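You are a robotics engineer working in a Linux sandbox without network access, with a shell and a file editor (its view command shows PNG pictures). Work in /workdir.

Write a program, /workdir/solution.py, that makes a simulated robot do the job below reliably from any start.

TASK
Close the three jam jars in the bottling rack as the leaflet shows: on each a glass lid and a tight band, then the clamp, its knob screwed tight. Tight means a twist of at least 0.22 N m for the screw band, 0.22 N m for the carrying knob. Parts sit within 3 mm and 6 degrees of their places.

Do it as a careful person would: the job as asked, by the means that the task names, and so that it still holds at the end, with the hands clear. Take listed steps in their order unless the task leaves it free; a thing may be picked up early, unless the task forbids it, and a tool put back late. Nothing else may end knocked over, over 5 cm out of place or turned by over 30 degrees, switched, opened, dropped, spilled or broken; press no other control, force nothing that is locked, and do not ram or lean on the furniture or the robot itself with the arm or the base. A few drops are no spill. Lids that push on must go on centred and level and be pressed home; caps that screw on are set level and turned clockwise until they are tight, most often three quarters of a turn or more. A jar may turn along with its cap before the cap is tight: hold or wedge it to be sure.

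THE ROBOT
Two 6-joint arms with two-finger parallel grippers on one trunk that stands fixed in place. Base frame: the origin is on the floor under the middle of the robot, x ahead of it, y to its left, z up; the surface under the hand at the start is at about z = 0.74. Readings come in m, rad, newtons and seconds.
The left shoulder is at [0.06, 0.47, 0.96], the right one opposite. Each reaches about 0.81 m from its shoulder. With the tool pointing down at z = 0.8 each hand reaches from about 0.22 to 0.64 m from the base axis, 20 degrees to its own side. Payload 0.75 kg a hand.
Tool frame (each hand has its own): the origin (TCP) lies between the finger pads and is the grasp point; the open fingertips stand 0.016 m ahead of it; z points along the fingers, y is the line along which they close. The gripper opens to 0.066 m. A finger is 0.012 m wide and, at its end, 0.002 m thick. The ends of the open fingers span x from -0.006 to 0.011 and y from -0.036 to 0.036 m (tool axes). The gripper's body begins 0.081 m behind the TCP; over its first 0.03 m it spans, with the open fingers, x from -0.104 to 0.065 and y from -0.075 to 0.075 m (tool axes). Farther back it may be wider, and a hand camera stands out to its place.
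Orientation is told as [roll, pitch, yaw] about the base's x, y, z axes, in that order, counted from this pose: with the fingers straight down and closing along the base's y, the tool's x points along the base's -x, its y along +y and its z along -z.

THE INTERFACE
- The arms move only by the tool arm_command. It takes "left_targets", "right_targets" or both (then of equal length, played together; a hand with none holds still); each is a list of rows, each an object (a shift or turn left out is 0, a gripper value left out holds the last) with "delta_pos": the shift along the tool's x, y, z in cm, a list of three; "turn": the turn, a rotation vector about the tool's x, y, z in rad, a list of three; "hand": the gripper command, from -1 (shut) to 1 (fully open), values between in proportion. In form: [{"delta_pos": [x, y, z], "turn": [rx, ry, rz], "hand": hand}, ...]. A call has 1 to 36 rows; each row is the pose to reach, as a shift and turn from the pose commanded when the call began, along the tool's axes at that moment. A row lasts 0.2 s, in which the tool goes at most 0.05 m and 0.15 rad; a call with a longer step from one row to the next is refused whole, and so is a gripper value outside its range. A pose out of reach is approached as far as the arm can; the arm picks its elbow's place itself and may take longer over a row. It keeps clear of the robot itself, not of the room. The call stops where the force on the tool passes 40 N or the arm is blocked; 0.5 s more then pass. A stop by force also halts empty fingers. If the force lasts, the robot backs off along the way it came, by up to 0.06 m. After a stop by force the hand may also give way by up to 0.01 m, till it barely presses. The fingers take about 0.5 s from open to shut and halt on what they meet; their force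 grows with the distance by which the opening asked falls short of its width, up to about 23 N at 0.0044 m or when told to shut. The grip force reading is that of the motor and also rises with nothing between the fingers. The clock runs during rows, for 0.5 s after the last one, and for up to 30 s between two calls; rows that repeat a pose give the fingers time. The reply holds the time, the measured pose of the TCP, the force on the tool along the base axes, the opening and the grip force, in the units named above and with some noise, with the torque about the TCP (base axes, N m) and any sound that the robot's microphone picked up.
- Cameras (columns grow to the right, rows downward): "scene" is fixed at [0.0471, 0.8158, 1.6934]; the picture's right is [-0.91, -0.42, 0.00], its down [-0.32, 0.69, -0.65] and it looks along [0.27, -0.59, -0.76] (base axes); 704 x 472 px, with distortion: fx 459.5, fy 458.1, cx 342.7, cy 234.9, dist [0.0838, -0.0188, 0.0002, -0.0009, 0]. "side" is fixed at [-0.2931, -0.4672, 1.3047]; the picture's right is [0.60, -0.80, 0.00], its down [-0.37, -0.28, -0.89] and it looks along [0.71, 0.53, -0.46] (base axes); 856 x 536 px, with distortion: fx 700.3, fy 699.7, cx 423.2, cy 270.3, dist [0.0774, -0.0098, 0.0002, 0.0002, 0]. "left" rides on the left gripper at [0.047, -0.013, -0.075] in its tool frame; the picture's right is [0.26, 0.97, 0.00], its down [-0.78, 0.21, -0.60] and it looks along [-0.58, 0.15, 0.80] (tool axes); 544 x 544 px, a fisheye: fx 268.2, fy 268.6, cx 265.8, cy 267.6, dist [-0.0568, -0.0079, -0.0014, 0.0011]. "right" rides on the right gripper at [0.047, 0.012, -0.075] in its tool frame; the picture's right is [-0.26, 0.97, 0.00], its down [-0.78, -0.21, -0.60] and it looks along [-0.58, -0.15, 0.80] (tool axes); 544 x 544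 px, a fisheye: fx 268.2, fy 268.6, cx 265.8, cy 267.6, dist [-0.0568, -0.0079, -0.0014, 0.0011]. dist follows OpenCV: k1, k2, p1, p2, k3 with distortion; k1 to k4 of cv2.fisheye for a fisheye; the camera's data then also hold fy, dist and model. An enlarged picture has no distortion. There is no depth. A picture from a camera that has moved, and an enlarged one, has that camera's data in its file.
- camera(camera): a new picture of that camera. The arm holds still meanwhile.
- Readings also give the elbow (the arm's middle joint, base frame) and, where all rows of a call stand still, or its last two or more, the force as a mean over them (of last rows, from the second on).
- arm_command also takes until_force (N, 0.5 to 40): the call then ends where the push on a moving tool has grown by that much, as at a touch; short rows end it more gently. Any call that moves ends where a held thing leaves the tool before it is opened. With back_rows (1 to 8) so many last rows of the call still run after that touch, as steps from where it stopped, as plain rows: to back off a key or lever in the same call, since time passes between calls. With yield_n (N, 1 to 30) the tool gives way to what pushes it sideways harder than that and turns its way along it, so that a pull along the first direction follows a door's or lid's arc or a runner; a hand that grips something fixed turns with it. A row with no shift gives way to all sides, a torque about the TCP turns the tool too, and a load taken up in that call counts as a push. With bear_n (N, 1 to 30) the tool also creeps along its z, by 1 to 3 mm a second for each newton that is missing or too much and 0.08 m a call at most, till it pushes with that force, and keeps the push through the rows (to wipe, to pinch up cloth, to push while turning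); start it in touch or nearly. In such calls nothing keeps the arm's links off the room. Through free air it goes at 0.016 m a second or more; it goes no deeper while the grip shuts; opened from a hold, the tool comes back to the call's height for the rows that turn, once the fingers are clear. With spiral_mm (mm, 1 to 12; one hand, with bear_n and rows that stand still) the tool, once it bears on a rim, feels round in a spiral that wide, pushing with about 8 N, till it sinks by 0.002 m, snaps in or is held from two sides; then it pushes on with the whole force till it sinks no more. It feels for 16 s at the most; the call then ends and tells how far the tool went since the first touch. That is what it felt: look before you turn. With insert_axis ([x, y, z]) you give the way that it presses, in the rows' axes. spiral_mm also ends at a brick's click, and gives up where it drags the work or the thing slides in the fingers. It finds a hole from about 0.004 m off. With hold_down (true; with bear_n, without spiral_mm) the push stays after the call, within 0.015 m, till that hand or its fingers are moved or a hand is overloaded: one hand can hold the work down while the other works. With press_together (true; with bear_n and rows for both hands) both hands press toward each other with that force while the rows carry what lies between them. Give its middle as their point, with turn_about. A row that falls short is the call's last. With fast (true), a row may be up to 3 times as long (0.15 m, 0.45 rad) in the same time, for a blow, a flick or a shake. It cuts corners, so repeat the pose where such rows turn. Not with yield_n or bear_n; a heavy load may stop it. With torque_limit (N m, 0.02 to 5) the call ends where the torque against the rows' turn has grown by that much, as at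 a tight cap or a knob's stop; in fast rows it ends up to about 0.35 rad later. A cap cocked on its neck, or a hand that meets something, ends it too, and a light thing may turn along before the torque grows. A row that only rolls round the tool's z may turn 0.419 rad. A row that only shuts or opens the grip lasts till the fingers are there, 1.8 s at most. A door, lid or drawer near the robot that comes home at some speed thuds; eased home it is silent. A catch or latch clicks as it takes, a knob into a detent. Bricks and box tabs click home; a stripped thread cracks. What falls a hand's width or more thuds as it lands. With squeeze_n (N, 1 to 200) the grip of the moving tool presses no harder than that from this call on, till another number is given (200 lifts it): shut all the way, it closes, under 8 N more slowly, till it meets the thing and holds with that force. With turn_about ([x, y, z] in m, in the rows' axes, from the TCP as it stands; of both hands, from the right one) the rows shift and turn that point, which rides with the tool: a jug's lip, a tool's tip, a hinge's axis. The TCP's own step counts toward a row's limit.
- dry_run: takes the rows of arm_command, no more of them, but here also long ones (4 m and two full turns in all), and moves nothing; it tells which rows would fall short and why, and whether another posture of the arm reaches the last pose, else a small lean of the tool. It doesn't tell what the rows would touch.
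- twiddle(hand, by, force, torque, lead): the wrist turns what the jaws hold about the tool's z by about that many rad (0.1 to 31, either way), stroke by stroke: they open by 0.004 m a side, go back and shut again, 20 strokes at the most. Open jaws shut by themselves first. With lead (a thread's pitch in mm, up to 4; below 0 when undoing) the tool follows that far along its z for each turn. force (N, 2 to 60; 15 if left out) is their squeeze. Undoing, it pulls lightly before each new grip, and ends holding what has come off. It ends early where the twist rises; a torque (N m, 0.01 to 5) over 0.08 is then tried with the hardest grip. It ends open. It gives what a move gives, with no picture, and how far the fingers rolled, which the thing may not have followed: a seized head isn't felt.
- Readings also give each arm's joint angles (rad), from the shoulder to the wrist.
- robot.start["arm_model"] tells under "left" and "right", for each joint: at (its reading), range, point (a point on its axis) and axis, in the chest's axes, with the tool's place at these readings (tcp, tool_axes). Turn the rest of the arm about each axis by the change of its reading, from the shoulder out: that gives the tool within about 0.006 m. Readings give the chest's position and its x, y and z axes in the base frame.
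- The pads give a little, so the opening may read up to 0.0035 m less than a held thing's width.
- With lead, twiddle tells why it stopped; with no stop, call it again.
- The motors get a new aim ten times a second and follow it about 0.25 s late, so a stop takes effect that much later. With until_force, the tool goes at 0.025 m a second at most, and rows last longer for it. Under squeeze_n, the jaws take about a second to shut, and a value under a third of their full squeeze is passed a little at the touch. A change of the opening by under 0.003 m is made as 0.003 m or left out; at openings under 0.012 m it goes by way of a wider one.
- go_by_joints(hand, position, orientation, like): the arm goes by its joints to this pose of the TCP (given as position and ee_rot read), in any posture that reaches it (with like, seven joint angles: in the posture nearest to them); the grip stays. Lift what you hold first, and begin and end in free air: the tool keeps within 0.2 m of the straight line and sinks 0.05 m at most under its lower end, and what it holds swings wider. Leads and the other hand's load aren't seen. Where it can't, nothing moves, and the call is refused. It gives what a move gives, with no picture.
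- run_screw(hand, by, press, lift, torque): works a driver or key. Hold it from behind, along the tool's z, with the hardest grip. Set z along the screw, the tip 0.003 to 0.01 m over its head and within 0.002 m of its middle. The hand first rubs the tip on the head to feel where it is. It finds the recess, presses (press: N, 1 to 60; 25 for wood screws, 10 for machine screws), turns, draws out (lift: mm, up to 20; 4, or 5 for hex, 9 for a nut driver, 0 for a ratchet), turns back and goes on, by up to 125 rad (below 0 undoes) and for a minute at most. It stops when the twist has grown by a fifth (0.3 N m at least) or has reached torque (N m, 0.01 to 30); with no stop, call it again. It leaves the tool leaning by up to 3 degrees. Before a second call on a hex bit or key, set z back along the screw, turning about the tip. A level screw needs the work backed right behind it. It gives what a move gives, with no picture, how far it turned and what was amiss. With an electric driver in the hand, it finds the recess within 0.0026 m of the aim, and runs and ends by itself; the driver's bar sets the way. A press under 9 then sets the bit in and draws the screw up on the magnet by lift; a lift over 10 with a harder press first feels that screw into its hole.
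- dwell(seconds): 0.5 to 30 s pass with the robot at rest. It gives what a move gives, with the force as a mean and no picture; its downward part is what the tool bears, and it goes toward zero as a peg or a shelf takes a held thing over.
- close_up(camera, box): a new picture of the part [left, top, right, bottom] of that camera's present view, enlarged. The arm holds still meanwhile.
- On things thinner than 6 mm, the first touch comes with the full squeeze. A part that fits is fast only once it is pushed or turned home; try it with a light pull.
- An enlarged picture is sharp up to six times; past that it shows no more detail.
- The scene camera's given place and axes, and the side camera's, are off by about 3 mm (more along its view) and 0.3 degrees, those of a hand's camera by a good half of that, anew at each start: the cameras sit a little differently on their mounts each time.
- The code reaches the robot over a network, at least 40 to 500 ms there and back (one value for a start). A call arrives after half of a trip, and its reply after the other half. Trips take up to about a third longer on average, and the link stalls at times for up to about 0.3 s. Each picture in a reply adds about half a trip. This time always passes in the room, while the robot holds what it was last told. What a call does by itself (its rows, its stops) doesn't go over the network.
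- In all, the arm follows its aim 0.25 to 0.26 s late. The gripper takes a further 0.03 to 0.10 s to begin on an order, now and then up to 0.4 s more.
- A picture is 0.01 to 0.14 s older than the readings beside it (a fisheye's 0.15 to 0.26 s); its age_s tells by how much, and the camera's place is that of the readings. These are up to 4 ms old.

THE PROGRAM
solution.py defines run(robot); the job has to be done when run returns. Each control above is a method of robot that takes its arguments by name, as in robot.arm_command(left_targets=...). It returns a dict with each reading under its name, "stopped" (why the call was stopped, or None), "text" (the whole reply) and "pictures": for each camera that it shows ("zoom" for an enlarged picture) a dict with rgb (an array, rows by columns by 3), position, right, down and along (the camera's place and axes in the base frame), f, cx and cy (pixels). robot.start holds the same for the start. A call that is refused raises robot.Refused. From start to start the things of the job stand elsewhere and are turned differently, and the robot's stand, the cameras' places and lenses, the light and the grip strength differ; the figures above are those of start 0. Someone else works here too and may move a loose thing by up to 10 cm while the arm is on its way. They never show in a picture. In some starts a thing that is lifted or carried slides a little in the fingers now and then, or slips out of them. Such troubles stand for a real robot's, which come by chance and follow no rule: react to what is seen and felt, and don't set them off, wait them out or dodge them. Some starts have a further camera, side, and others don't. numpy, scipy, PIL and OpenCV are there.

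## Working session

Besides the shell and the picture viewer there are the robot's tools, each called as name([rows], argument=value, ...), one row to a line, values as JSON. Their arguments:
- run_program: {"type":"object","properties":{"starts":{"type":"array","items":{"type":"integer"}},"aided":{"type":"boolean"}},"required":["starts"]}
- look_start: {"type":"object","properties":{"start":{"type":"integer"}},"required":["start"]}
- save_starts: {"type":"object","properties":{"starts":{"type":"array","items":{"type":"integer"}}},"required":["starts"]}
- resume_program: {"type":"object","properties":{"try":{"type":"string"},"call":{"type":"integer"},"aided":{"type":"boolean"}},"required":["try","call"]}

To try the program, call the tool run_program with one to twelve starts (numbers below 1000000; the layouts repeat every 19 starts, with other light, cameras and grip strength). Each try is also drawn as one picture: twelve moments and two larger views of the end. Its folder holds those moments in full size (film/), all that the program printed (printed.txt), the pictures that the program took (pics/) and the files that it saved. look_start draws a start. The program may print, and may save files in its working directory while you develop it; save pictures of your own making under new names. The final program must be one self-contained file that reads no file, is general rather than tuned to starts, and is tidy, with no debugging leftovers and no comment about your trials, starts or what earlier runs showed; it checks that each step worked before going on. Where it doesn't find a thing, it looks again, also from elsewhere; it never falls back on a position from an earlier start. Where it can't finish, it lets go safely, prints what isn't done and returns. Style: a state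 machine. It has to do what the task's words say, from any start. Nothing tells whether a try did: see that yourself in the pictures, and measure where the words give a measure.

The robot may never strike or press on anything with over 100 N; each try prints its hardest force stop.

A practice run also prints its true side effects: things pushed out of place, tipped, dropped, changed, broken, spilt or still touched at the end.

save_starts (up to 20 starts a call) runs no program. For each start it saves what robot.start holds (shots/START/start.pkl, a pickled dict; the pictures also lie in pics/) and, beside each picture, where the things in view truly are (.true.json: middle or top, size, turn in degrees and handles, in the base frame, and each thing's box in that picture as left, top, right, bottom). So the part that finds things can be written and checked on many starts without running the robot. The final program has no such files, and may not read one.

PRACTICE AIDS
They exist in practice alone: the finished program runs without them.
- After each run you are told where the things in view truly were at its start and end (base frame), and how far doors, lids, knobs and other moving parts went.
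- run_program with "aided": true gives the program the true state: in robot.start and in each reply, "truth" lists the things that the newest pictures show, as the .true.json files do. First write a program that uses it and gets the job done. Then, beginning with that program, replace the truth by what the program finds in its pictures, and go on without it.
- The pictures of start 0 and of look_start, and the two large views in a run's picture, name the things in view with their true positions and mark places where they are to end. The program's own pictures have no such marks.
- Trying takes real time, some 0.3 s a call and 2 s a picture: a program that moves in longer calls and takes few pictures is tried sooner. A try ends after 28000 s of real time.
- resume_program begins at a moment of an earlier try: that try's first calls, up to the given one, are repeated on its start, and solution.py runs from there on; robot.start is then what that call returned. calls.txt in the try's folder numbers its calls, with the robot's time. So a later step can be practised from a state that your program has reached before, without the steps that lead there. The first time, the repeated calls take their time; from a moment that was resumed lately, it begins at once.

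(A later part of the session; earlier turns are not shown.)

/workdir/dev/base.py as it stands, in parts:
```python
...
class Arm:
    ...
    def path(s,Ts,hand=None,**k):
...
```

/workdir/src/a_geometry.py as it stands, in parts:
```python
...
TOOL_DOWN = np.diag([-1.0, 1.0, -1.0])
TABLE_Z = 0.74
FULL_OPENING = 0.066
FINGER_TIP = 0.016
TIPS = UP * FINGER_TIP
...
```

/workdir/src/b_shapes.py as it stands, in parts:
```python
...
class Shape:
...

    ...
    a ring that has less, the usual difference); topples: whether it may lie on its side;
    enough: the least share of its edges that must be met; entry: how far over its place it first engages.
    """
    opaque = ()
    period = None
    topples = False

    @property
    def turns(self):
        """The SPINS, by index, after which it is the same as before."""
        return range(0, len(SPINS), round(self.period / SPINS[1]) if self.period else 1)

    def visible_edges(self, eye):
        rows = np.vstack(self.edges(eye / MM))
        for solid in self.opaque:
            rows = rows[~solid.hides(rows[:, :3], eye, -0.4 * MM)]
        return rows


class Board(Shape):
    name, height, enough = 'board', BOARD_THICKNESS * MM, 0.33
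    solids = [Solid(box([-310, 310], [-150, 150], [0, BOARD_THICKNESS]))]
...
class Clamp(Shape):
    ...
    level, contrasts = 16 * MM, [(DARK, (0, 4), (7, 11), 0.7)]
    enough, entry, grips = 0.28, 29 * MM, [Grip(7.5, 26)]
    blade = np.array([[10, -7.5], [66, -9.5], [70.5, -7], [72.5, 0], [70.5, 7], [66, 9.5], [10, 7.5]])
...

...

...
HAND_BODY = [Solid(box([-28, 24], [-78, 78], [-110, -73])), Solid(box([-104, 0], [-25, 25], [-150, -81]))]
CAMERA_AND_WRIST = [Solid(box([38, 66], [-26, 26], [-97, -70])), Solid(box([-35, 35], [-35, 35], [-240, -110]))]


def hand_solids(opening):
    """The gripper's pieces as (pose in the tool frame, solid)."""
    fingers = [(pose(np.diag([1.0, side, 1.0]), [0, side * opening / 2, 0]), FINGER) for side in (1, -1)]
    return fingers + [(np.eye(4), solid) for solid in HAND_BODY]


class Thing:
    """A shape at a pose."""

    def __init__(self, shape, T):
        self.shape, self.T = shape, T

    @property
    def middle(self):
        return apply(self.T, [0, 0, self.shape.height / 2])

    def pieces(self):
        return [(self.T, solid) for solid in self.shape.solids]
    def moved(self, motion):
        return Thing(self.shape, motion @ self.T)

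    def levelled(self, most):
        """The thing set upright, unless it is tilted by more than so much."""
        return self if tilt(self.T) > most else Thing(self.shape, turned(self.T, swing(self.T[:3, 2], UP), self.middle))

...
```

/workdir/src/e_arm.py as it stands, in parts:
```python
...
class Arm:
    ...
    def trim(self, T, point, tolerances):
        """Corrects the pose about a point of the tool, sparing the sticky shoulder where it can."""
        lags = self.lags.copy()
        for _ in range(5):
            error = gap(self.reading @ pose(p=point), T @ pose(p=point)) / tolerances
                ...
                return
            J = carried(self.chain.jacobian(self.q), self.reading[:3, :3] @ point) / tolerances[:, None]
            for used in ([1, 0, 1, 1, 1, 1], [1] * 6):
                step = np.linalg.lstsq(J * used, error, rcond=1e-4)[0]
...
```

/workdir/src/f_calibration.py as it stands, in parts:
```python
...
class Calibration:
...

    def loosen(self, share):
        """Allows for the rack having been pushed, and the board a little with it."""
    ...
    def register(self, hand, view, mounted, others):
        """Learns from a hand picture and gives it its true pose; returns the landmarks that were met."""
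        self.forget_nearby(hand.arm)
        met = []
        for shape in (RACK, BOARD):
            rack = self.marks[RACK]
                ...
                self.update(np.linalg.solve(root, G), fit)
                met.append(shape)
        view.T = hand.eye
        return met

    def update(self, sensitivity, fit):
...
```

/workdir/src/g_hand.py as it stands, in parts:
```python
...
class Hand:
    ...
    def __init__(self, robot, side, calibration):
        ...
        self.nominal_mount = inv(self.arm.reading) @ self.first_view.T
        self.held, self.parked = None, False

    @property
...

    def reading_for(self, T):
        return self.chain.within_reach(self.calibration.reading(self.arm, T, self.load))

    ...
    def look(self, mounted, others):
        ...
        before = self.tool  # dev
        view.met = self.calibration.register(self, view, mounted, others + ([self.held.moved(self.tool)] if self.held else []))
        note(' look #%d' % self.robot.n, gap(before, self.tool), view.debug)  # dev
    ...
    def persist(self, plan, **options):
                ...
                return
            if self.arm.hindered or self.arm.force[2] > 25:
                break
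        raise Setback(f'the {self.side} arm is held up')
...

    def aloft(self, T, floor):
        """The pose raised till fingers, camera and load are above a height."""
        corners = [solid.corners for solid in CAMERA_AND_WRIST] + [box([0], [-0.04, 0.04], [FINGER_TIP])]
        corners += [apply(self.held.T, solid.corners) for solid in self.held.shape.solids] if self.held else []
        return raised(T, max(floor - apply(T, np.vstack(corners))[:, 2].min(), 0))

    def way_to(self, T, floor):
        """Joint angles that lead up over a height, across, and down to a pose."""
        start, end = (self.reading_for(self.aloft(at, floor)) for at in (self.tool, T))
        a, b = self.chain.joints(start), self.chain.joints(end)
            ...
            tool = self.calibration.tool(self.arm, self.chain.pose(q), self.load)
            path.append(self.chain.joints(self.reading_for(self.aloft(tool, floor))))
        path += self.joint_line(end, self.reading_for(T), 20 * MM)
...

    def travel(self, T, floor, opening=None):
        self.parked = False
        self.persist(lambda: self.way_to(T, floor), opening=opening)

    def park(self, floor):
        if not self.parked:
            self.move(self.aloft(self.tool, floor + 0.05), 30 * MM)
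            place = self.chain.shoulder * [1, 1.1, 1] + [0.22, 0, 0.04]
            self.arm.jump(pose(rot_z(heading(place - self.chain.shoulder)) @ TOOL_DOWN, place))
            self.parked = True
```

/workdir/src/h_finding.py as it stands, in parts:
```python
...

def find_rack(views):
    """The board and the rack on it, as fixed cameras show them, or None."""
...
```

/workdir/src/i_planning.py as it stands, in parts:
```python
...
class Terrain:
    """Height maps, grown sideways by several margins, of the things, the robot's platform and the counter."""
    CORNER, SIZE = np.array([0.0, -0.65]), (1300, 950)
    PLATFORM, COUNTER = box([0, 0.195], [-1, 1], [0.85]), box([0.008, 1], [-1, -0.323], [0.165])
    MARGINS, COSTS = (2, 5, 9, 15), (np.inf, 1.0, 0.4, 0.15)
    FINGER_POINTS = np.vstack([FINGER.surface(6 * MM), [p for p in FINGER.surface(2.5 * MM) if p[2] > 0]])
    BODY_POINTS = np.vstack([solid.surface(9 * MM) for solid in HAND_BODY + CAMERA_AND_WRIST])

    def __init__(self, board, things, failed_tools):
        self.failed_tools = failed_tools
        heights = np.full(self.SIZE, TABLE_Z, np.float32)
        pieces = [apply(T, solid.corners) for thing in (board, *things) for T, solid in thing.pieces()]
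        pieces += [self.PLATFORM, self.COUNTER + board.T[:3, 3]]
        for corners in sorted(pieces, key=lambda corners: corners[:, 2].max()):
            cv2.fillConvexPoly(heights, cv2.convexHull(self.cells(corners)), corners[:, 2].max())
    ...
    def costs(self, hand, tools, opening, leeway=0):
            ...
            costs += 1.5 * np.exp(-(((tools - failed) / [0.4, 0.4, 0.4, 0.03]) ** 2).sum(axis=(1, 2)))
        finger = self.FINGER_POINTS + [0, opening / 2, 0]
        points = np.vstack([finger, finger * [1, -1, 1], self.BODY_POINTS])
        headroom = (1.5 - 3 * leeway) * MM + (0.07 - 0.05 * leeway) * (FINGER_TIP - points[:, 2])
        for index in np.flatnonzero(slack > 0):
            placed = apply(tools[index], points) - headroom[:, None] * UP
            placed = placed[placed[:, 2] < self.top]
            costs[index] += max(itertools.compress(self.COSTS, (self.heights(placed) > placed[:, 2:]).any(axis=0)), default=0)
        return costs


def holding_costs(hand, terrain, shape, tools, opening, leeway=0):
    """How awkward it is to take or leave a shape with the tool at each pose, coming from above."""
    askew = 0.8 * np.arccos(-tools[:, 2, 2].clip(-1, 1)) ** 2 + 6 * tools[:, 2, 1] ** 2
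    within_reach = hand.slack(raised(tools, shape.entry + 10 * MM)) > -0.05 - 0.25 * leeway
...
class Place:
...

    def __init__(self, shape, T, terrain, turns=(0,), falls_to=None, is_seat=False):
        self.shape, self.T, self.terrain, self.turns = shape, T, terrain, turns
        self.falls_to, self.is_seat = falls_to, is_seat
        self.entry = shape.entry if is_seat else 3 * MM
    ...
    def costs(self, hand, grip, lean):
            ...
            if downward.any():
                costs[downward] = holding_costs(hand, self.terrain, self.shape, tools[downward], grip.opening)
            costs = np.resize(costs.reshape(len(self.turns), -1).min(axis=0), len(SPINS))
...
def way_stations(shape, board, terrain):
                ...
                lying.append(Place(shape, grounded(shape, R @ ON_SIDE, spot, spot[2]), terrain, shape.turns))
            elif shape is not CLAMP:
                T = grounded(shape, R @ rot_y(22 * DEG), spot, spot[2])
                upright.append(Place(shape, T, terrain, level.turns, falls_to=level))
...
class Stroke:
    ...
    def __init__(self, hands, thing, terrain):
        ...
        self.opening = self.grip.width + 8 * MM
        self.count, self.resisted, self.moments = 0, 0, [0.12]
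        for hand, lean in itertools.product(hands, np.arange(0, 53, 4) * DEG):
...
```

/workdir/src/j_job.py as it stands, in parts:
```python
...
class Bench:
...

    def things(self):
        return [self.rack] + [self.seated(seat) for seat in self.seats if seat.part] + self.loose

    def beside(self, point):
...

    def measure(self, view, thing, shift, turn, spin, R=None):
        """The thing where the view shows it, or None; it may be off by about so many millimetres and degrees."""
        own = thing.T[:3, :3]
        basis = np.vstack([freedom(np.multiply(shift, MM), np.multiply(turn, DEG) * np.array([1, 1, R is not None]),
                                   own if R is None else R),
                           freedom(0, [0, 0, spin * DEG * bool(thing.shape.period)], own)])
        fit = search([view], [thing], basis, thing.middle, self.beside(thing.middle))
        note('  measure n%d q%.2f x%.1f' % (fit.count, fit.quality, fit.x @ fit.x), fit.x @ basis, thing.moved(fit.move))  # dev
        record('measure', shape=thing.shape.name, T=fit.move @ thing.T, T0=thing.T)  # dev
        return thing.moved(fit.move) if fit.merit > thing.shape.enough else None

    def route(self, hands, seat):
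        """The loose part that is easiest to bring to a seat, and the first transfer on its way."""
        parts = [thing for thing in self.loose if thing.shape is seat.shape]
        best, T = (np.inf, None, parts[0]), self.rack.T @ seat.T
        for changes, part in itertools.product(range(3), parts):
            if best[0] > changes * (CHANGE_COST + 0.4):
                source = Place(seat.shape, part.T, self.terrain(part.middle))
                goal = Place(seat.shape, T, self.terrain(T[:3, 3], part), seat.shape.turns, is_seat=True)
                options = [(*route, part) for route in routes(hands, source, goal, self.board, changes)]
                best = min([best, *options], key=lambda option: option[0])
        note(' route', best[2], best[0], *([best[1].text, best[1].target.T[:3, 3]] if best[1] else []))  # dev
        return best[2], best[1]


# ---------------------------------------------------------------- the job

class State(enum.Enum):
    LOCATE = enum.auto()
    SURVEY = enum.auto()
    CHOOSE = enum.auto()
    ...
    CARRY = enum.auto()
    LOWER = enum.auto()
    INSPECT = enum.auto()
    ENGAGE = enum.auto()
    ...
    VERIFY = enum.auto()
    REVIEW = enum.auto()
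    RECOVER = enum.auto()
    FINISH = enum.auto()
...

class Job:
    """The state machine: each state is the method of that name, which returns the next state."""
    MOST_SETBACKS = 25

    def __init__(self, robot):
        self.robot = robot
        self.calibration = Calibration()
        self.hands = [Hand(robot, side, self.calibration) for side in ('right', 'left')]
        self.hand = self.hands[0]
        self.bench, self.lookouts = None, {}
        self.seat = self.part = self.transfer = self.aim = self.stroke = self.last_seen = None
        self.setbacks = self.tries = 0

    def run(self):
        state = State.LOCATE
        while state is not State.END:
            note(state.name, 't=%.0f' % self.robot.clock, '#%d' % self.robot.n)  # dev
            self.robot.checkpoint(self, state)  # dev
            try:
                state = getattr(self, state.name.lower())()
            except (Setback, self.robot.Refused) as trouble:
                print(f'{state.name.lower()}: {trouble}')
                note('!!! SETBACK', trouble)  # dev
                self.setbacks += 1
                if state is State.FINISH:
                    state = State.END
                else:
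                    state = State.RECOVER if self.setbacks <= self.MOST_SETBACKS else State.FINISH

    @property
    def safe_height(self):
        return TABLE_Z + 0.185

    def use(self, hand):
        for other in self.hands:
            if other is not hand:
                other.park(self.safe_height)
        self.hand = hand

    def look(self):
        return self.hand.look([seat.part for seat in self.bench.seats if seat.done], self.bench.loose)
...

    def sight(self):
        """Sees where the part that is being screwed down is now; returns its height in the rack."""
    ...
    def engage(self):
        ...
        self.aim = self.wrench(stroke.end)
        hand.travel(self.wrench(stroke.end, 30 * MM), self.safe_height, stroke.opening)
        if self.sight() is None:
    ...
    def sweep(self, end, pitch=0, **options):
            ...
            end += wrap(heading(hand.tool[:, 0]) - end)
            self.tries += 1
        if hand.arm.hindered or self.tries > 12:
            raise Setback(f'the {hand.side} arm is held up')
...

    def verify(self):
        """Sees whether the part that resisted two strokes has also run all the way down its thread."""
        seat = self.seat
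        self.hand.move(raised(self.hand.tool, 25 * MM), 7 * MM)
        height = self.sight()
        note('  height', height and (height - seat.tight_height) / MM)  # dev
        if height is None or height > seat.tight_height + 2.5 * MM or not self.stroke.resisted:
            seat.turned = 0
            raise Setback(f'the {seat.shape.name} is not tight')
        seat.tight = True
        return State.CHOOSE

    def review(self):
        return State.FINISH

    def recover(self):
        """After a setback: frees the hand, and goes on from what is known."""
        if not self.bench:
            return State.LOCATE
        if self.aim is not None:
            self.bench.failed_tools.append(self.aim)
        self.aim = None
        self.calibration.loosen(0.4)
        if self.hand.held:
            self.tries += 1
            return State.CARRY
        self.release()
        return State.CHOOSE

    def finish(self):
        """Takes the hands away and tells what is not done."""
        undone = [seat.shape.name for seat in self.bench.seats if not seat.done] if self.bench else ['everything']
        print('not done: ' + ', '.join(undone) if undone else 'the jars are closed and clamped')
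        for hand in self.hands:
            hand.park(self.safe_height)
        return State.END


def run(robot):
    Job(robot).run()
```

```bash
cd /workdir && cat > tmp/v.py <<'E'
import sys; sys.path.insert(0,'/workdir/dev')
from data import *
rng=np.random.default_rng(1)
for run,tags in (('014_start310',(277,284,370,378,423,572,94,60)),('014_start319',(462,303,102)),('014_start317',(61,)),('014_start322',(282,))):
    start,views,scenes=views_of(run)
    for v in views:
        if v.tag in tags:
            th=true_things(v.truth);rack=[t for t in th if t.shape is RACK][0]
            group=[t for t in th if t.shape is not BOARD and np.linalg.norm((t.middle-rack.middle)[:2])<0.07]
            cover=[t for t in group if t.shape in (BAND,CLAMP) and np.linalg.norm(t.middle-v.tool[:3,3])<0.07];group=[t for t in group if t not in cover]
            f=search([v],group,freedom([4*MM,4*MM,1*MM],[0.003,0.003,0.02]),rack.middle,cover);group=[t.moved(f.move) for t in group];cover=[t.moved(f.move) for t in cover]
            out=[]
            for d in (0,4,8,15,30,60):
                a=rng.uniform(0,6.3);M=pose(p=np.array([np.cos(a),np.sin(a),0])*d*MM)
                for s in (1,5):
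                    f=search([v],[t.moved(M) for t in group],freedom([s*MM,s*MM,1*MM],[0.003,0.003,0.007*s]),rack.middle,[t.moved(M) for t in cover],tries=2);out.append('%.2f'%f.quality)
                out.append('|')
            print(run,v.tag,f.count,*out)
E
python3 tmp/v.py
```

```text
014_start310 94 388 0.40 0.40 | 0.40 0.40 | 0.20 0.40 | 0.06 0.40 | 0.05 0.06 | 0.05 0.07 |
014_start310 277 55 0.40 0.40 | 0.41 0.41 | 0.17 0.39 | 0.08 0.33 | 0.03 0.06 | 0.03 0.07 |
014_start310 284 90 0.40 0.40 | 0.40 0.40 | 0.12 0.37 | 0.11 0.39 | 0.04 0.05 | 0.10 0.10 |
014_start310 370 594 0.41 0.41 | 0.41 0.41 | 0.15 0.38 | 0.10 0.35 | 0.06 0.12 | 0.05 0.06 |
014_start310 378 633 0.39 0.39 | 0.39 0.39 | 0.15 0.40 | 0.11 0.35 | 0.04 0.06 | 0.05 0.07 |
014_start310 423 340 0.42 0.42 | 0.39 0.41 | 0.16 0.41 | 0.10 0.40 | 0.04 0.10 | 0.07 0.07 |
014_start310 572 653 0.58 0.58 | 0.58 0.58 | 0.14 0.57 | 0.07 0.55 | 0.05 0.09 | 0.05 0.05 |
014_start319 102 429 0.44 0.44 | 0.44 0.44 | 0.27 0.44 | 0.09 0.44 | 0.06 0.08 | 0.05 0.06 |
014_start319 303 273 0.40 0.40 | 0.38 0.39 | 0.13 0.39 | 0.08 0.33 | 0.06 0.06 | 0.06 0.06 |
014_start319 462 0 0.50 0.50 | 0.48 0.50 | 0.11 0.40 | 0.08 0.36 | 0.07 0.07 | 0.00 0.00 |
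014_start317 61 346 0.27 0.27 | 0.22 0.28 | 0.11 0.27 | 0.08 0.28 | 0.03 0.06 | 0.04 0.06 |
014_start322 282 102 0.28 0.28 | 0.22 0.29 | 0.11 0.28 | 0.09 0.29 | 0.05 0.06 | 0.05 0.06 |
```

```bash
cd /workdir && grep -h "^rack 0" runs/01[34]*/notes.txt | tr '\n' ';'; cat > tmp/v.py <<'E'
import sys; sys.path.insert(0,'/workdir/dev')
from data import *
start,views,scenes=views_of('014_start306');v=scenes[0]
print([(fmt(p),s) for p,s in likely_spots(RACK,[v],None,[],4)],list(start['pictures']))
th=[t for t in true_things(start['truth']) if t.shape is RACK]
cv2.imwrite('tmp/a.png',draw(v,th,S=1.5))
E
python3 tmp/v.py
```

```text
rack 0.45 board 0.57;rack 0.46 board 0.60;rack 0.43 board 0.64;rack 0.41 board 0.43;rack 0.44 board 0.46;rack 0.12 board 0.32;rack 0.48 board 0.55;rack 0.33 board 0.35;rack 0.49 board 0.55;rack 0.47 board 0.52;rack 0.34 board 0.40;rack 0.48 board 0.55;rack 0.14 board 0.33;rack 0.46 board 0.39;rack 0.37 board 0.50;rack 0.49 board 0.51;rack 0.14 board 0.29;rack 0.47 board 0.58;rack 0.10 board 0.33;rack 0.17 board 0.38;rack 0.44 board 0.40;[('(440 18.0 750)', np.float64(0.1397122840086619)), ('(448 -12.0 750)', np.float64(0.1265909175078074)), ('(858 -128 750)', np.float64(0.12569049994150797)), ('(458 42 750)', np.float64(0.11859447757403056))] ['scene', 'right', 'left', 'side']
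```

View /workdir/tmp/a.png

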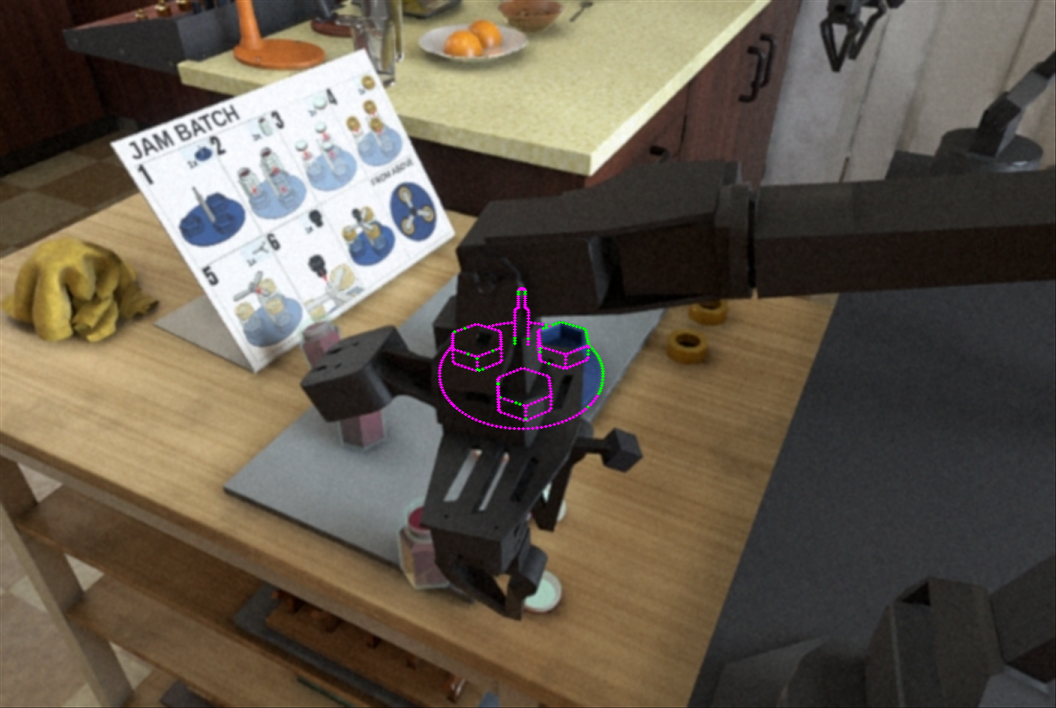

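```bash
cd /workdir && cat > tmp/v.py <<'E'
import sys,os; sys.path.insert(0,'/workdir/dev')
from data import *
LOG[0]=open('tmp/1.txt','w')
for n in sorted(map(int,os.listdir('shots'))):
    s=pickle.load(open(f'shots/{n}/start.pkl','rb'));p=s['pictures']
    print(n,n%19,fmt(np.array(p['scene']['position'])),fmt(np.array(p['side']['position'])) if 'side' in p else None,fmt(np.array(s['left_position'])),fmt(np.array(s['right_position'])),[bool(find_rack([View(p[c])])) for c in ('scene','side') if c in p])
E
python3 tmp/v.py; cat tmp/1.txt | sed 's/rack//;s/board//' | tr '\n' ';'
```

```text
0 0 (47 816 1693) (-293 -467 1305) (337 707 1057) (317 -159 1080) [True, True]
1 1 (892 548 1456) (126 809 1125) (322 149 1068) (400 -122 968) [True, False]
2 2 (414 798 1449) (119 -694 1105) (391 292 1012) (344 -83 968) [True, True]
3 3 (283 -926 1652) (-73 1191 1308) (338 248 1077) (286 -45 1044) [True, True]
4 4 (252 -584 1534) (63 704 1100) (369 197 1018) (341 -94 1040) [True, True]
5 5 (5.1 741 1669) (258 -993 1383) (285 755 1018) (349 -54 968) [True, True]
6 6 (372 749 1421) (332 -706 1230) (368 200 1032) (349 -57 968) [True, True]
7 7 (80 735 1370) (48 -661 1166) (315 161 1081) (347 -70 994) [True, True]
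8 8 (216 -700 1423) (137 776 1214) (332 121 1001) (327 -135 1053) [True, True]
9 9 (428 875 1349) (119 -657 1147) (457 300 1009) (348 -63 968) [True, True]
10 10 (208 514 1586) (209 -870 1117) (392 145 968) (374 -187 996) [False, True]
11 11 (59 -866 1625) (341 885 1155) (364 207 1014) (330 -128 1013) [True, False]
12 12 (-22 701 1757) (65 -731 1270) (419 765 986) (310 -172 1084) [True, True]
13 13 (31 797 1374) (372 -793 1113) (314 165 1100) (344 -81 968) [True, True]
14 14 (112 764 1448) (244 -697 1275) (337 250 1099) (280 -75 1054) [True, True]
15 15 (70 -677 1926) (115 -832 1085) (319 154 1018) (364 -205 1012) [False, True]
16 16 (158 -1040 1573) (34 749 1249) (331 127 1036) (397 -128 969) [True, True]
17 17 (252 800 1429) (325 -734 1076) (306 179 1084) (346 -75 1009) [True, True]
18 18 (8.0 -1053 1555) (322 809 1123) (327 136 999) (330 -129 1007) [True, False]
19 0 (194 1004 1654) (53 -1157 1215) (329 131 1039) (331 -125 1046) [True, True]
20 1 (240 -652 1462) (203 -1488 1428) (323 720 1009) (275 -91 1062) [True, True]
24 5 (109 778 1363) (120 -659 1216) (376 254 1076) (337 -108 1037) [True, True]
25 6 (306 760 1380) (287 -715 1171) (335 251 1073) (403 -111 968) [True, True]
1005 17 (301 -382 1630) (305 939 1161) (384 290 1043) (339 -103 1005) [False, True]
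5006 9 (202 567 1624) (222 1224 1367) (458 329 1014) (348 -65 996) [False, True]
77777 10 (427 -748 1458) (233 812 1080) (346 75 1027) (347 -233 1083) [True, True]
999999 10 (254 -1007 1672) (127 781 1067) (336 111 1044) (310 -171 1074) [True, True]
 0.50  0.53; 0.42  0.42; 0.50  0.61; 0.21  0.58; 0.45  0.56; 0.44  0.52; 0.46  0.52; 0.47  0.46; 0.50  0.53; 0.46  0.54; 0.41  0.53; 0.43  0.39; 0.45  0.58; 0.44  0.55; 0.45  0.54; 0.44  0.40; 0.48  0.49; 0.43  0.49; 0.42  0.57; 0.49  0.48; 0.13  0.31; 0.44  0.40; 0.43  0.40; 0.13  0.47; 0.44  0.48; 0.46  0.49; 0.40  0.44; 0.43  0.41; 0.47  0.64; 0.43  0.42; 0.16  0.23; 0.40  0.39; 0.44  0.46; 0.43  0.45; 0.46  0.56; 0.48  0.44; 0.46  0.43; 0.18  0.34; 0.42  0.44; 0.43  0.37; 0.46  0.48; 0.43  0.44; 0.37  0.33; 0.43  0.45; 0.46  0.65; 0.44  0.53; 0.15  0.15; 0.40  0.38; 0.10  0.51; 0.45  0.55; 0.46  0.61; 0.43  0.64; 0.42  0.60; 0.45  0.49;
```

```bash
cd /workdir && cat > tmp/e.py <<'E'
import sys; sys.path.insert(0,'/workdir/dev')
from sub import sub
sub('src/a_geometry.py',("TABLE_Z = 0.74\n","TABLE_Z = 0.74\nSAFE_HEIGHT = TABLE_Z + 0.185\n"))
sub('src/b_shapes.py',
("""    enough: the least share of its edges that must be met; entry: how far over its place it first engages.
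    \"\"\"
    opaque = ()
    period = None
    topples = False
""","""    enough: the least share of its edges that must be met; entry: how far over its place it first engages;
    slides: how far over its place it is let go.
    \"\"\"
    opaque = ()
    period = None
    topples = False
    slides = 0
"""),
("    enough, entry, grips = 0.28, 29 * MM, [Grip(7.5, 26)]","    enough, entry, grips, slides = 0.3, 29 * MM, [Grip(8, 26)], 2.5 * MM"),
("""    return fingers + [(np.eye(4), solid) for solid in HAND_BODY]

""","""    return fingers + [(np.eye(4), solid) for solid in HAND_BODY]


def hand_points(opening):
    finger = FINGER_POINTS + [0, opening / 2, 0]
    return np.vstack([finger, finger * [1, -1, 1], BODY_POINTS])


def counter_room(board, points):
    \"\"\"By how much points keep more than a safe distance from the counter, whose top overhangs the table's right end.\"\"\"
    x, y, z = (points - board.T[:3, 3] - COUNTER_CORNER).T
    return np.max([-x, y + np.clip(-z - 0.03, 0, 0.02), z], axis=0).min() - 10 * MM

"""),
("""Solid(box([-35, 35], [-35, 35], [-240, -110]))]
""","""Solid(box([-35, 35], [-35, 35], [-240, -110]))]
FINGER_POINTS = np.vstack([FINGER.surface(6 * MM), [p for p in FINGER.surface(2.5 * MM) if p[2] > 0]])
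BODY_POINTS = np.vstack([solid.surface(9 * MM) for solid in HAND_BODY + CAMERA_AND_WRIST])
PLATFORM = box([0, 0.195], [-1, 1], [0.85])
COUNTER_CORNER = np.array([0.015, -0.33, 0.16])
"""),
('''    """A shape at a pose."""

    def __init__(self, shape, T):
        self.shape, self.T = shape, T
''','''    """A shape at a pose; merit tells how well it was last seen."""

    def __init__(self, shape, T, merit=0):
        self.shape, self.T, self.merit = shape, T, merit
'''),
("        return Thing(self.shape, motion @ self.T)","        return Thing(self.shape, motion @ self.T, self.merit)\n\n    def turned(self, R, centre):\n        return self.moved(turned(np.eye(4), R, centre))"),
("else Thing(self.shape, turned(self.T, swing(self.T[:3, 2], UP), self.middle))","else self.turned(swing(self.T[:3, 2], UP), self.middle)"))
sub('src/e_arm.py',
('''        """Corrects the pose about a point of the tool, sparing the sticky shoulder where it can."""
        lags = self.lags.copy()
''','''        """Corrects the pose about a point of the tool, sparing the sticky shoulder and never pressing down hard."""
        lags, lowered = self.lags.copy(), 0
'''),
("""                return
            J = carried""","""                return
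            lowered -= error[2] * tolerances[2]
            if lowered > 15 * MM:
                break
            J = carried"""))
sub('src/f_calibration.py',
('''    def loosen(self, share):''','''    def place(self, board, rack):
        self.marks.update({BOARD: board, RACK: rack})
        self.loosen(1.5)

    def loosen(self, share):'''),
('''returns the landmarks that were met."""
        self.forget_nearby(hand.arm)
        met = []
''','''returns whether the rack is missing from it."""
        self.forget_nearby(hand.arm)
        missing = False
'''),
("""                met.append(shape)
        view.T = hand.eye
        return met
""","""            elif shape is RACK:
                missing = fit.count > 150
        view.T = hand.eye
        return missing
"""))
sub('src/g_hand.py',
("        self.held, self.parked = None, False\n","        self.held, self.held_width, self.parked = None, 0, False\n"),
('''    def reading_for(self, T):
''','''    @property
    def has_dropped(self):
        return self.held and self.arm.opening < self.held_width - 10 * MM

    def check_grip(self):
        if self.has_dropped:
            raise Setback(f'the {self.held.shape.name} has slipped out of the fingers')

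    def reading_for(self, T):
        """The reading for a pose, or for one close to it that is within reach and clear of the counter."""
        if self.calibration.marks:
            room = counter_room(self.calibration.marks[BOARD], apply(T, hand_points(self.arm.opening)))
            T = shifted(T, [0, np.clip(-room, 0, 0.03), 0])
'''),
("view.met = self.calibration.register(self, view, mounted, others + ([self.held.moved(self.tool)] if self.held else []))",
 "cover = others + [self.held.moved(self.tool)] if self.held else others\n        view.lacks_rack = self.calibration.register(self, view, mounted, cover)"),
("""                return
            if self.arm.hindered""","""                return
            self.check_grip()
            if self.arm.hindered"""),
('''    def aloft(self, T, floor):
        """The pose raised till fingers, camera and load are above a height."""''','''    def aloft(self, T):
        """The pose raised till fingers, camera and load are above everything on the table."""'''),
("max(floor - apply","max(SAFE_HEIGHT - apply"),
('''    def way_to(self, T, floor):
        """Joint angles that lead up over a height, across, and down to a pose."""
        start, end = (self.reading_for(self.aloft(at, floor))''','''    def way_to(self, T):
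        """Joint angles that lead up, across, and down to a pose."""
        start, end = (self.reading_for(self.aloft(at))'''),
("self.aloft(tool, floor)","self.aloft(tool)"),
("T, floor, opening=None)","T, opening=None)"),("self.way_to(T, floor)","self.way_to(T)"),
('''    def park(self, floor):
        if not self.parked:
            self.move(self.aloft(self.tool, floor + 0.05), 30 * MM)
            place = self.chain.shoulder * [1, 1.1, 1] + [0.22, 0, 0.04]
            self.arm.jump(pose(rot_z(heading(place - self.chain.shoulder)) @ TOOL_DOWN, place))
            self.parked = True
''','''    def park(self, outward=12 * DEG):
        """Rests the hand in front of its shoulder, swung outward by so much."""
        self.move(self.aloft(raised(self.tool, -0.05)), 30 * MM)
        waist = rot_z(outward * np.sign(self.chain.shoulder[1]))
        self.arm.jump(pose(waist @ TOOL_DOWN, self.chain.shoulder + waist @ [0.22, 0, 0.07]))
        self.parked = True
'''.replace("self.aloft(raised(self.tool, -0.05))","raised(self.aloft(raised(self.tool, -0.05)), 0.05)")))
s=open('/workdir/src/h_finding.py').read();i=s.index('def find_rack')
open('/workdir/src/h_finding.py','w').write(s[:i]+'''def find_rack(view, mounted, yaw):
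    """The board, and the rack with what is mounted on it, turned about as yaw tells, as a fixed camera shows them.

    Before them comes how surely they are seen: over 1 is enough.
    """
    for spot, _ in likely_spots(RACK, [view], None, [], 1):
        racks = []
        for turn in np.arange(-45, 61, 15) * DEG:
            T = pose(rot_z(yaw + turn), [*spot[:2], TABLE_Z + BOARD.height])
            things = [Thing(RACK, T)] + [thing.moved(T) for thing in mounted]
            fit = search([view], things, freedom([0.012, 0.012, 0], [0, 0, 7 * DEG]), spot)
            racks.append(Thing(RACK, fit.move @ T, fit.merit))
        rack = max(racks, key=lambda rack: rack.merit)
        board = Thing(BOARD, pose(rot_z(90 * DEG), [*spot[:2], TABLE_Z]))
        fit = search([view], [board], freedom([0.04, 0.04, 0], [0, 0, 4 * DEG]), spot, [rack], tries=12)
        note('rack', rack.merit, 'board', fit.quality)  # dev
        return min(rack.merit / RACK.enough, fit.quality / BOARD.enough), board.moved(fit.move), rack
    return 0, None, None
''')
sub('src/i_planning.py',
("of the things, the robot's platform and the counter.","of the things and the robot's platform."),
("    PLATFORM, COUNTER = box([0, 0.195], [-1, 1], [0.85]), box([0.008, 1], [-1, -0.323], [0.165])\n",""),
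("""    FINGER_POINTS = np.vstack([FINGER.surface(6 * MM), [p for p in FINGER.surface(2.5 * MM) if p[2] > 0]])
    BODY_POINTS = np.vstack([solid.surface(9 * MM) for solid in HAND_BODY + CAMERA_AND_WRIST])
""",""),
("        self.failed_tools = failed_tools\n","        self.board, self.failed_tools = board, failed_tools\n"),
("""        pieces += [self.PLATFORM, self.COUNTER + board.T[:3, 3]]
        for corners in sorted(pieces,""","""        for corners in sorted(pieces + [PLATFORM],"""),
("""        finger = self.FINGER_POINTS + [0, opening / 2, 0]
        points = np.vstack([finger, finger * [1, -1, 1], self.BODY_POINTS])
""","""        points = hand_points(opening)
"""),
("""            placed = apply(tools[index], points) - headroom[:, None] * UP
            placed = placed[placed[:, 2] < self.top]
            costs[index] += max(itertools.compress(self.COSTS, (self.heights(placed) > placed[:, 2:]).any(axis=0)), default=0)
""","""            placed = apply(tools[index], points)
            tight = counter_room(self.board, placed) / MM + 2 + 3 * leeway < self.MARGINS
            placed[:, 2] -= headroom
            placed = placed[placed[:, 2] < self.top]
            tight |= (self.heights(placed) > placed[:, 2:]).any(axis=0)
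            costs[index] += max(itertools.compress(self.COSTS, tight), default=0)
"""),
("** 2 + 6 * tools[:, 2, 1] ** 2","** 2 + 6 * tools[:, 2, 1] ** 2 + 0.4 * tools[:, 2, 0].clip(0) ** 2"),
("turns=(0,), falls_to=None, is_seat=False):","turns=(0,), falls_to=None, is_seat=False, leeway=0):"),
("self.falls_to, self.is_seat = falls_to, is_seat","self.falls_to, self.is_seat, self.leeway = falls_to, is_seat, leeway"),
("tools[downward], grip.opening)","tools[downward], grip.opening, self.leeway)"),
("            elif shape is not CLAMP:\n","            else:\n"))
E
python3 tmp/e.py; python3 - <<'E'
s=open('/workdir/src/j_job.py').read()
i=s.index("    def measure(self, view, thing");j=s.index("# ---------------------------------------------------------------- the job")
s=s[:i]+'''    def measure(self, view, thing, shift, turn, spin, R=None):
        """The thing where the view shows it, or None; it may be off by about so many millimetres and degrees."""
        own = thing.T[:3, :3]
        basis = np.vstack([freedom(np.multiply(shift, MM), np.multiply(turn, DEG) * np.array([1, 1, R is not None]),
                                   own if R is None else R),
                           freedom(0, [0, 0, spin * DEG * bool(thing.shape.period)], own)])
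        fit = search([view], [thing], basis, thing.middle, self.beside(thing.middle))
        note('  measure n%d q%.2f x%.1f' % (fit.count, fit.quality, fit.x @ fit.x), fit.x @ basis, thing.moved(fit.move))  # dev
        record('measure', shape=thing.shape.name, T=fit.move @ thing.T, T0=thing.T)  # dev
        return Thing(thing.shape, fit.move @ thing.T, fit.merit) if fit.merit > thing.shape.enough else None

    def route(self, hands, seat):
        """The loose part that is easiest to bring to a seat, and the first transfer on its way."""
        parts = [thing for thing in self.loose if thing.shape is seat.shape]
        best, T = (np.inf, None, parts[0]), self.rack.T @ seat.T
        for leeway, changes, part in itertools.product(range(2), range(3), parts):
            if best[0] > changes * (CHANGE_COST + 0.4) + 100 * leeway:
                source = Place(seat.shape, part.T, self.terrain(part.middle), leeway=leeway)
                goal = Place(seat.shape, T, self.terrain(T[:3, 3], part), seat.shape.turns, is_seat=True)
                options = [(*route, part) for route in routes(hands, source, goal, self.board, changes)]
                best = min([best, *options], key=lambda option: option[0])
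        note(' route', best[2], best[0], *([best[1].text, best[1].target.T[:3, 3]] if best[1] else []))  # dev
        return best[2], best[1]


def clearest(things):
    return max(filter(None, things), key=lambda thing: thing.merit, default=None)


'''+s[j:]
s=s.replace('''    def things(self):
        return [self.rack] + [self.seated(seat) for seat in self.seats if seat.part] + self.loose
''','''    def mounted(self):
        """The parts that are in place for good, in the rack's frame."""
        return [seat.part for seat in self.seats if seat.done]

    def unmounted(self):
        return [self.seated(seat) for seat in self.seats if seat.part and not seat.done] + self.loose

    def things(self):
        return [self.rack] + [part.moved(self.rack.T) for part in self.mounted()] + self.unmounted()
''')
i=s.index("class Job:");j=s.index("    def sight(self):")
s=s[:i]+'''class Job:
    """The state machine: each state is the method of that name, which returns the next state.

    seat: the step in hand; aim: the tool pose that is being tried; last_seen: about where a part is that
    the bench has no track of; tries: the setbacks since the last choice.
    """
    MOST_CHOICES, MOST_TRIES = 70, 9

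    def __init__(self, robot):
        self.robot = robot
        self.calibration = Calibration()
        self.hands = [Hand(robot, side, self.calibration) for side in ('right', 'left')]
        self.hand = self.hands[0]
        self.bench, self.lookouts = None, {}
        self.seat = self.part = self.transfer = self.aim = self.stroke = self.last_seen = None
        self.located = self.surveyed = False
        self.choices = self.tries = 0

    def run(self):
        state = State.LOCATE
        while state is not State.END:
            note(state.name, 't=%.0f' % self.robot.clock, '#%d' % self.robot.n)  # dev
            self.robot.checkpoint(self, state)  # dev
            try:
                state = getattr(self, state.name.lower())()
            except (Setback, self.robot.Refused) as trouble:
                print(f'{state.name.lower()}: {trouble}')
                note('!!! SETBACK', trouble)  # dev
                self.tries += 1
                state = State.RECOVER if self.tries < self.MOST_TRIES else State.END
        undone = [seat.shape.name for seat in self.bench.seats if not seat.done] if self.bench else ['everything']
        print('not done: ' + ', '.join(undone) if undone else 'the jars are closed and clamped')

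    def use(self, hand):
        for other in self.hands:
            if other is not hand and not other.parked:
                other.park()
        self.hand = hand

    def look(self, *cover):
        """A picture from the hand in use; the rack must be in it wherever it is expected."""
        for _ in range(2):
            view = self.hand.look(self.bench.mounted(), [*self.bench.unmounted(), *cover])
            if not view.lacks_rack:
                return view
            self.calibration.loosen(1)
        self.located = False
        raise Setback('the rack is not where it was')

    def look_around(self, hand, centre, radius, count):
        """Pictures of a region, each from a new place."""
        self.use(hand)
        interest, views = self.lookouts[hand].interest(centre, radius), []
        for _ in range(count):
            hand.travel(self.lookouts[hand].next_pose(interest), FULL_OPENING)
            views.append(self.look())
        return views

    def check_hold(self):
        """Makes sure that the part is still in the fingers; returns whether it can be seen how it sits there."""
        hand, measure = self.hand, self.bench.measure
        hand.check_grip()
        view = self.look()
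        held, R = hand.held.moved(hand.tool), hand.tool[:3, :3]
        seen = measure(view, held, [2, 1, 2], [2, 4, 2], 1, R)
        if not seen or seen.merit < 0.88 * held.merit:
            pivot = apply(held.T, UP * self.transfer.grip.height)
            guesses = [held.turned(rot(R[:, 1] * angle * DEG), pivot) for angle in range(-48, 49, 16)]
            other = clearest(measure(view, guess, [4, 1, 4], [4, 9, 4], 10, R) for guess in guesses)
            if not seen or other and other.merit > 1.08 * seen.merit:
                seen = other
        if seen:
            hand.held = seen.moved(inv(hand.tool))
        return bool(seen)

    def release(self):
        """Opens the fingers gently and draws them up."""
        hand = self.hand
        hand.grip(hand.arm.opening + 6 * MM)
        hand.held = None
        hand.grip(hand.arm.opening + 8 * MM)
        hand.move(raised(hand.tool, 20 * MM), 7 * MM)
        hand.move(raised(hand.tool, 25 * MM), 12 * MM)

    def locate(self):
        """Finds the board and the rack in the fixed cameras, moving the arms about till they are out of the way."""
        cameras = [name for name in ('scene', 'side') if name in self.robot.start['pictures']]
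        mounted, yaw = (self.bench.mounted(), heading(self.bench.rack.T[:, 0])) if self.bench else ([], 0)
        best = (0, None, None)
        for outward in (45, -20, 12):
            if best[0] < 1.35:
                for hand in self.hands:
                    hand.park(outward * DEG)
                views = [View(self.robot.camera(camera=name)['pictures'][name]) for name in cameras]
                best = max(best, *(find_rack(view, mounted, yaw) for view in views), key=lambda found: found[0])
        if best[0] < 1:
            raise Setback('the rack is not in sight')
        note(*best[1:])  # dev
        self.calibration.place(*best[1:])
        self.bench, self.located = self.bench or Bench(self.calibration), True
        return State.CARRY if self.hand.held else State.CHOOSE if self.surveyed else State.SURVEY

    def survey(self):
        """Lets each hand take its bearings on the rack, and finds the loose parts."""
        views = []
        for hand in self.hands:
            self.lookouts[hand] = Lookout(hand, self.bench.board)
            side = self.bench.board.middle + [0, np.sign(hand.chain.shoulder[1]) * 0.24, 0]
            views += self.look_around(hand, self.bench.rack.middle, 0.15, 3)[1:]
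            views += self.look_around(hand, side, 0.27, 5)
        note(self.bench.board, self.bench.rack)  # dev
        for shape in (JAR, BAND, CLAMP, KNOB, LID):
            self.bench.find(shape, views)
        self.surveyed = True
        return State.CHOOSE

    def choose(self):
        """Takes up the next step of the leaflet, and picks the part and the grasp for it."""
        self.seat = seat = next((seat for seat in self.bench.seats if not seat.done), None)
        self.choices += 1
        if seat is None or self.choices > self.MOST_CHOICES:
            return State.FINISH
        self.tries, self.aim = 0, None
        if seat.part:
            return State.ENGAGE
        if self.last_seen is not None or not any(thing.shape is seat.shape for thing in self.bench.loose):
            return State.SEARCH
        self.part, self.transfer = self.bench.route(self.hands, seat)
        if not self.transfer:
            self.lose_track()
            raise Setback(f'no hand can get at the {seat.shape.name}')
        return State.APPROACH

    def lose_track(self):
        self.last_seen = self.part.middle
        self.bench.loose.remove(self.part)

    def keep_track(self, part):
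        self.last_seen = None
        self.bench.loose.append(part)

    def search(self):
        """Looks for a missing part, first about where it was last seen, then all over the table."""
        shape, views = self.seat.shape, []
        regions = [] if self.last_seen is None else [(self.last_seen, 0.13, 3)]
        regions += [(self.bench.board.middle + [0, y, 0], 0.27, 5) for y in (0.2, -0.2)]
        self.last_seen, missing = None, self.bench.missing(shape)
        for centre, radius, count in regions:
            hand = min(self.hands, key=lambda hand: np.linalg.norm(hand.chain.shoulder - centre))
            views += self.look_around(hand, centre, radius, count)
            self.bench.find(shape, views)
            if self.bench.missing(shape) < missing:
                return State.CHOOSE
        raise Setback(f'a {shape.name} is not to be seen')

    def approach(self):
        """Goes over the part and looks whether it still lies there."""
        hand, grasp, part = self.transfer.hand, self.transfer.grasp, self.part
        self.use(hand)
        self.aim = part.T @ grasp
        hand.travel(raised(self.aim, part.over(self.aim) + 25 * MM), self.transfer.grip.opening)
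        seen = self.bench.measure(self.look(), part, 2.5, 4, 4)
        self.lose_track()
        if not seen:
            self.aim = None
            raise Setback(f'the {part.shape.name} is not where it was')
        self.part = seen = seen.levelled(5 * DEG)
        change = gap(self.aim, seen.T @ grasp)
        if np.linalg.norm(change[3:]) > 8 * DEG:
            self.keep_track(seen)
            raise Setback(f'the {part.shape.name} lies otherwise than it seemed')
        self.aim = seen.T @ grasp if hand.slack(seen.T @ grasp) > -0.03 else shifted(self.aim, change[:3])
        return State.GRASP

    def grasp(self):
        """Lowers the open fingers around the part, shuts them and lifts it."""
        hand, grip, tool, name = self.hand, self.transfer.grip, self.aim, self.part.shape.name
        way_out, clear = unit(UP - tool[:3, 1] * tool[2, 1]), self.part.over(tool) + 4 * MM
        hand.move(shifted(tool, way_out * (clear + 10 * MM)), learn=0.6)
        hand.move(shifted(tool, way_out * clear), learn=0.6)
        hand.settle(shifted(tool, way_out * clear), TIPS, 2, 3)
        hand.move(raised(tool, MM))
        note('  down', apply(hand.tool, TIPS) - apply(tool, TIPS), hand.arm.force * MM)  # dev
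        hand.settle(tool, TIPS, 1.3, 1.5)
        if np.linalg.norm(apply(hand.tool, TIPS) - apply(tool, TIPS)) > 4 * MM:
            raise Setback(f'the fingers do not get down to the {name}')
        hand.grip(0)
        note('  shut', hand.arm.opening / MM, apply(hand.tool, TIPS) - apply(tool, TIPS), self.part)  # dev
        if not -11 * MM < hand.arm.opening - grip.width < 2 * MM:
            raise Setback(f'the fingers have missed the {name}')
        hand.held, hand.held_width = self.part.moved(inv(hand.tool)), hand.arm.opening
        hand.held.T[1, 3] -= apply(hand.held.T, UP * grip.height)[1]
        hand.move(raised(hand.tool, 30 * MM), 10 * MM)
        self.aim = None
        self.check_hold()
        return State.CARRY

    def tool_at(self, height):
        """The tool's pose when the part that it holds is so high over where it is to go."""
        return raised(self.bench.rack.T @ self.transfer.landing, height) @ inv(self.hand.held.T)

    def offset(self, height=0):
        """How far the foot of the held part is from being so high over where it is to go."""
        return ((self.hand.tool - self.tool_at(height)) @ self.hand.held.T)[:3, 3]

    def carry(self):
        """Carries the part over its place or, if it cannot be put there as it is held, over free ground."""
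        hand, transfer = self.hand, self.transfer
        cost, T = transfer.target.best_turn(hand, transfer.grip.opening)
        if cost == np.inf or self.tries > 2:
            terrain = Terrain(self.bench.board, self.bench.things(), self.bench.failed_tools)
            stations = sum(way_stations(hand.held.shape, self.bench.board, terrain), [])
            transfer.target = min(stations, key=lambda station: station.best_turn(hand, transfer.grip.opening)[0])
            cost, T = transfer.target.best_turn(hand, transfer.grip.opening)
        note('  place cost', cost, T[:3, 3])  # dev
        transfer.landing = inv(self.bench.rack.T) @ T
        self.aim = self.tool_at(0)
        hand.travel(hand.aloft(self.aim))
        seen = self.check_hold()
        if np.linalg.norm(gap(self.aim, self.tool_at(0))[3:]) > 8 * DEG or transfer.target.is_seat and not seen:
            raise Setback(f'the {hand.held.shape.name} has turned in the fingers')
        return State.ALIGN

    def align(self):
        """Lines the part up by sight, just over its place."""
        hand, target = self.hand, self.transfer.target
        hand.move(self.tool_at(target.entry + 24 * MM), 20 * MM)
        hand.move(self.tool_at(target.entry + 14 * MM), learn=0.6)
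        self.check_hold()
        hand.move(self.tool_at(target.entry + 5 * MM), learn=0.6)
        for _ in range(3 * target.is_seat):
            hand.settle(self.tool_at(target.entry + 5 * MM), hand.held.T[:3, 3], 0.7, 3)
            self.check_hold()
            note('  hover', self.offset())  # dev
            if np.linalg.norm(self.offset()[:2]) < MM:
                break
        return State.LOWER

    def lower(self):
        """Sets the part down, trying first whether a deep seat takes it in, and lets go."""
        hand, target, shape = self.hand, self.transfer.target, self.hand.held.shape
        for height in [target.entry - 9 * MM] * (target.entry > 0.02) + [shape.slides * target.is_seat]:
            hand.move(self.tool_at(height), 4 * MM)
            note('  down', self.offset(height), hand.arm.force * MM)  # dev
            if self.offset(height)[2] > 1.2 * MM:
                hand.move(self.tool_at(height - min(self.offset(height)[2], 4 * MM)), 2 * MM)
            self.calibration.loosen(0.1 * target.is_seat)
            self.check_hold()
            note('  down', self.offset(height), hand.arm.force * MM)  # dev
            if self.offset(height)[2] > 4 * MM and target.is_seat:
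                raise Setback(f'the {shape.name} does not go down on its seat')
        part = hand.held.moved(hand.tool).levelled(30 * DEG)
        self.release()
        self.aim, self.last_seen = None, part.middle
        if target.is_seat:
            return State.INSPECT
        part.T[2, 3] = (target.falls_to or target).T[2, 3]
        self.keep_track(part)
        return State.CHOOSE

    def inspect(self):
        """Sees whether the part that has just left the fingers sits on its seat."""
        seat, shape, measure = self.seat, self.seat.shape, self.bench.measure
        expected = Thing(shape, self.bench.rack.T @ self.transfer.landing)
        view = self.look(expected)
        expected.T = self.bench.rack.T @ self.transfer.landing
        seen = measure(view, expected, 2, 3, 5) or clearest(
            measure(view, expected.moved(pose(p=UP * height)), 6, 12, 15) for height in (4 * MM, shape.entry))
        if not seen:
            raise Setback(f'the {shape.name} is not on its seat')
        off = gap(expected.T, seen.T)
        note('  seated', off[:3], tilt(seen.T) / DEG, off[5] / DEG)  # dev
        if np.linalg.norm(off[:3]) > 4 * MM or tilt(seen.T) > 7 * DEG or (shape is CLAMP and abs(off[5]) > 3.5 * DEG):
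            self.keep_track(seen)
            raise Setback(f'the {shape.name} sits badly')
        seat.part, self.last_seen = Thing(shape, self.transfer.landing), None
        return State.CHOOSE

'''+s[j:]
i=s.index("    def verify(self):");j=s.index("def run(robot):")
s=s[:i]+'''    def verify(self):
        """Sees whether the part that resisted two strokes has also run all the way down its thread."""
        seat = self.seat
        self.hand.move(raised(self.hand.tool, 25 * MM), 7 * MM)
        height = self.sight()
        note('  height', height and (height - seat.tight_height) / MM)  # dev
        if height and height > seat.T[2, 3] - 1.5 * MM:
            self.keep_track(self.bench.seated(seat))
            seat.vacate()
            raise Setback(f'the {seat.shape.name} has not caught its thread')
        if not height or height > seat.tight_height + 2.5 * MM or not self.stroke.resisted:
            seat.turned = 0
            raise Setback(f'the {seat.shape.name} is not tight')
        seat.tight = True
        return State.CHOOSE

    def recover(self):
        """After a setback: goes on with what the hand holds, or frees it and goes on from what is known."""
        hand, over_seat = self.hand, False
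        if self.aim is not None:
            self.bench.failed_tools.append(self.aim)
        self.aim = None
        self.calibration.loosen(0.4)
        if hand.held and (hand.has_dropped or self.tries > 5):
            self.last_seen, hand.held = hand.held.moved(hand.tool).middle, None
            target = self.transfer.target
            over_seat = target.is_seat and np.linalg.norm((self.last_seen - target.T[:3, 3])[:2]) < 0.03
        if not hand.held and not hand.parked:
            self.release()
        if not self.located:
            return State.LOCATE
        if hand.held:
            return State.CARRY
        return State.INSPECT if over_seat else State.CHOOSE if self.surveyed else State.SURVEY

    def finish(self):
        for hand in self.hands:
            hand.park()
        return State.END


'''+s[j:]
s=s.replace("    REVIEW = enum.auto()\n","").replace("    LOWER = enum.auto()\n","    ALIGN = enum.auto()\n    LOWER = enum.auto()\n")
s=s.replace("30 * MM), self.safe_height, stroke.opening)","30 * MM), stroke.opening)")
s=s.replace("            self.tries += 1\n        if hand.arm.hindered or self.tries > 12:","            self.stroke.stops += 1\n        if hand.arm.hindered or self.stroke.stops > 12:")
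open('/workdir/src/j_job.py','w').write(s)
import sys; sys.path.insert(0,'/workdir/dev')
from sub import sub
sub('src/i_planning.py',("self.count, self.resisted, self.moments = 0, 0, [0.12]","self.count, self.resisted, self.stops, self.moments = 0, 0, 0, [0.12]"))
E
grep -n "safe_height\|floor" src/*.py | grep -v c_vision; python3 dev/plans.py knob,clamp 2 13 14 5
```

```text
2 6s c 0.3 r24 VIA | k 3.1 r54
13 3s c 1.4 r48 VIA | k 0.5 l18
14 5s c 0.7 r36 VIA | k 0.0 r0 VIA
5 7s c 0.2 r18 VIA | k 0.0 r0 VIA
```

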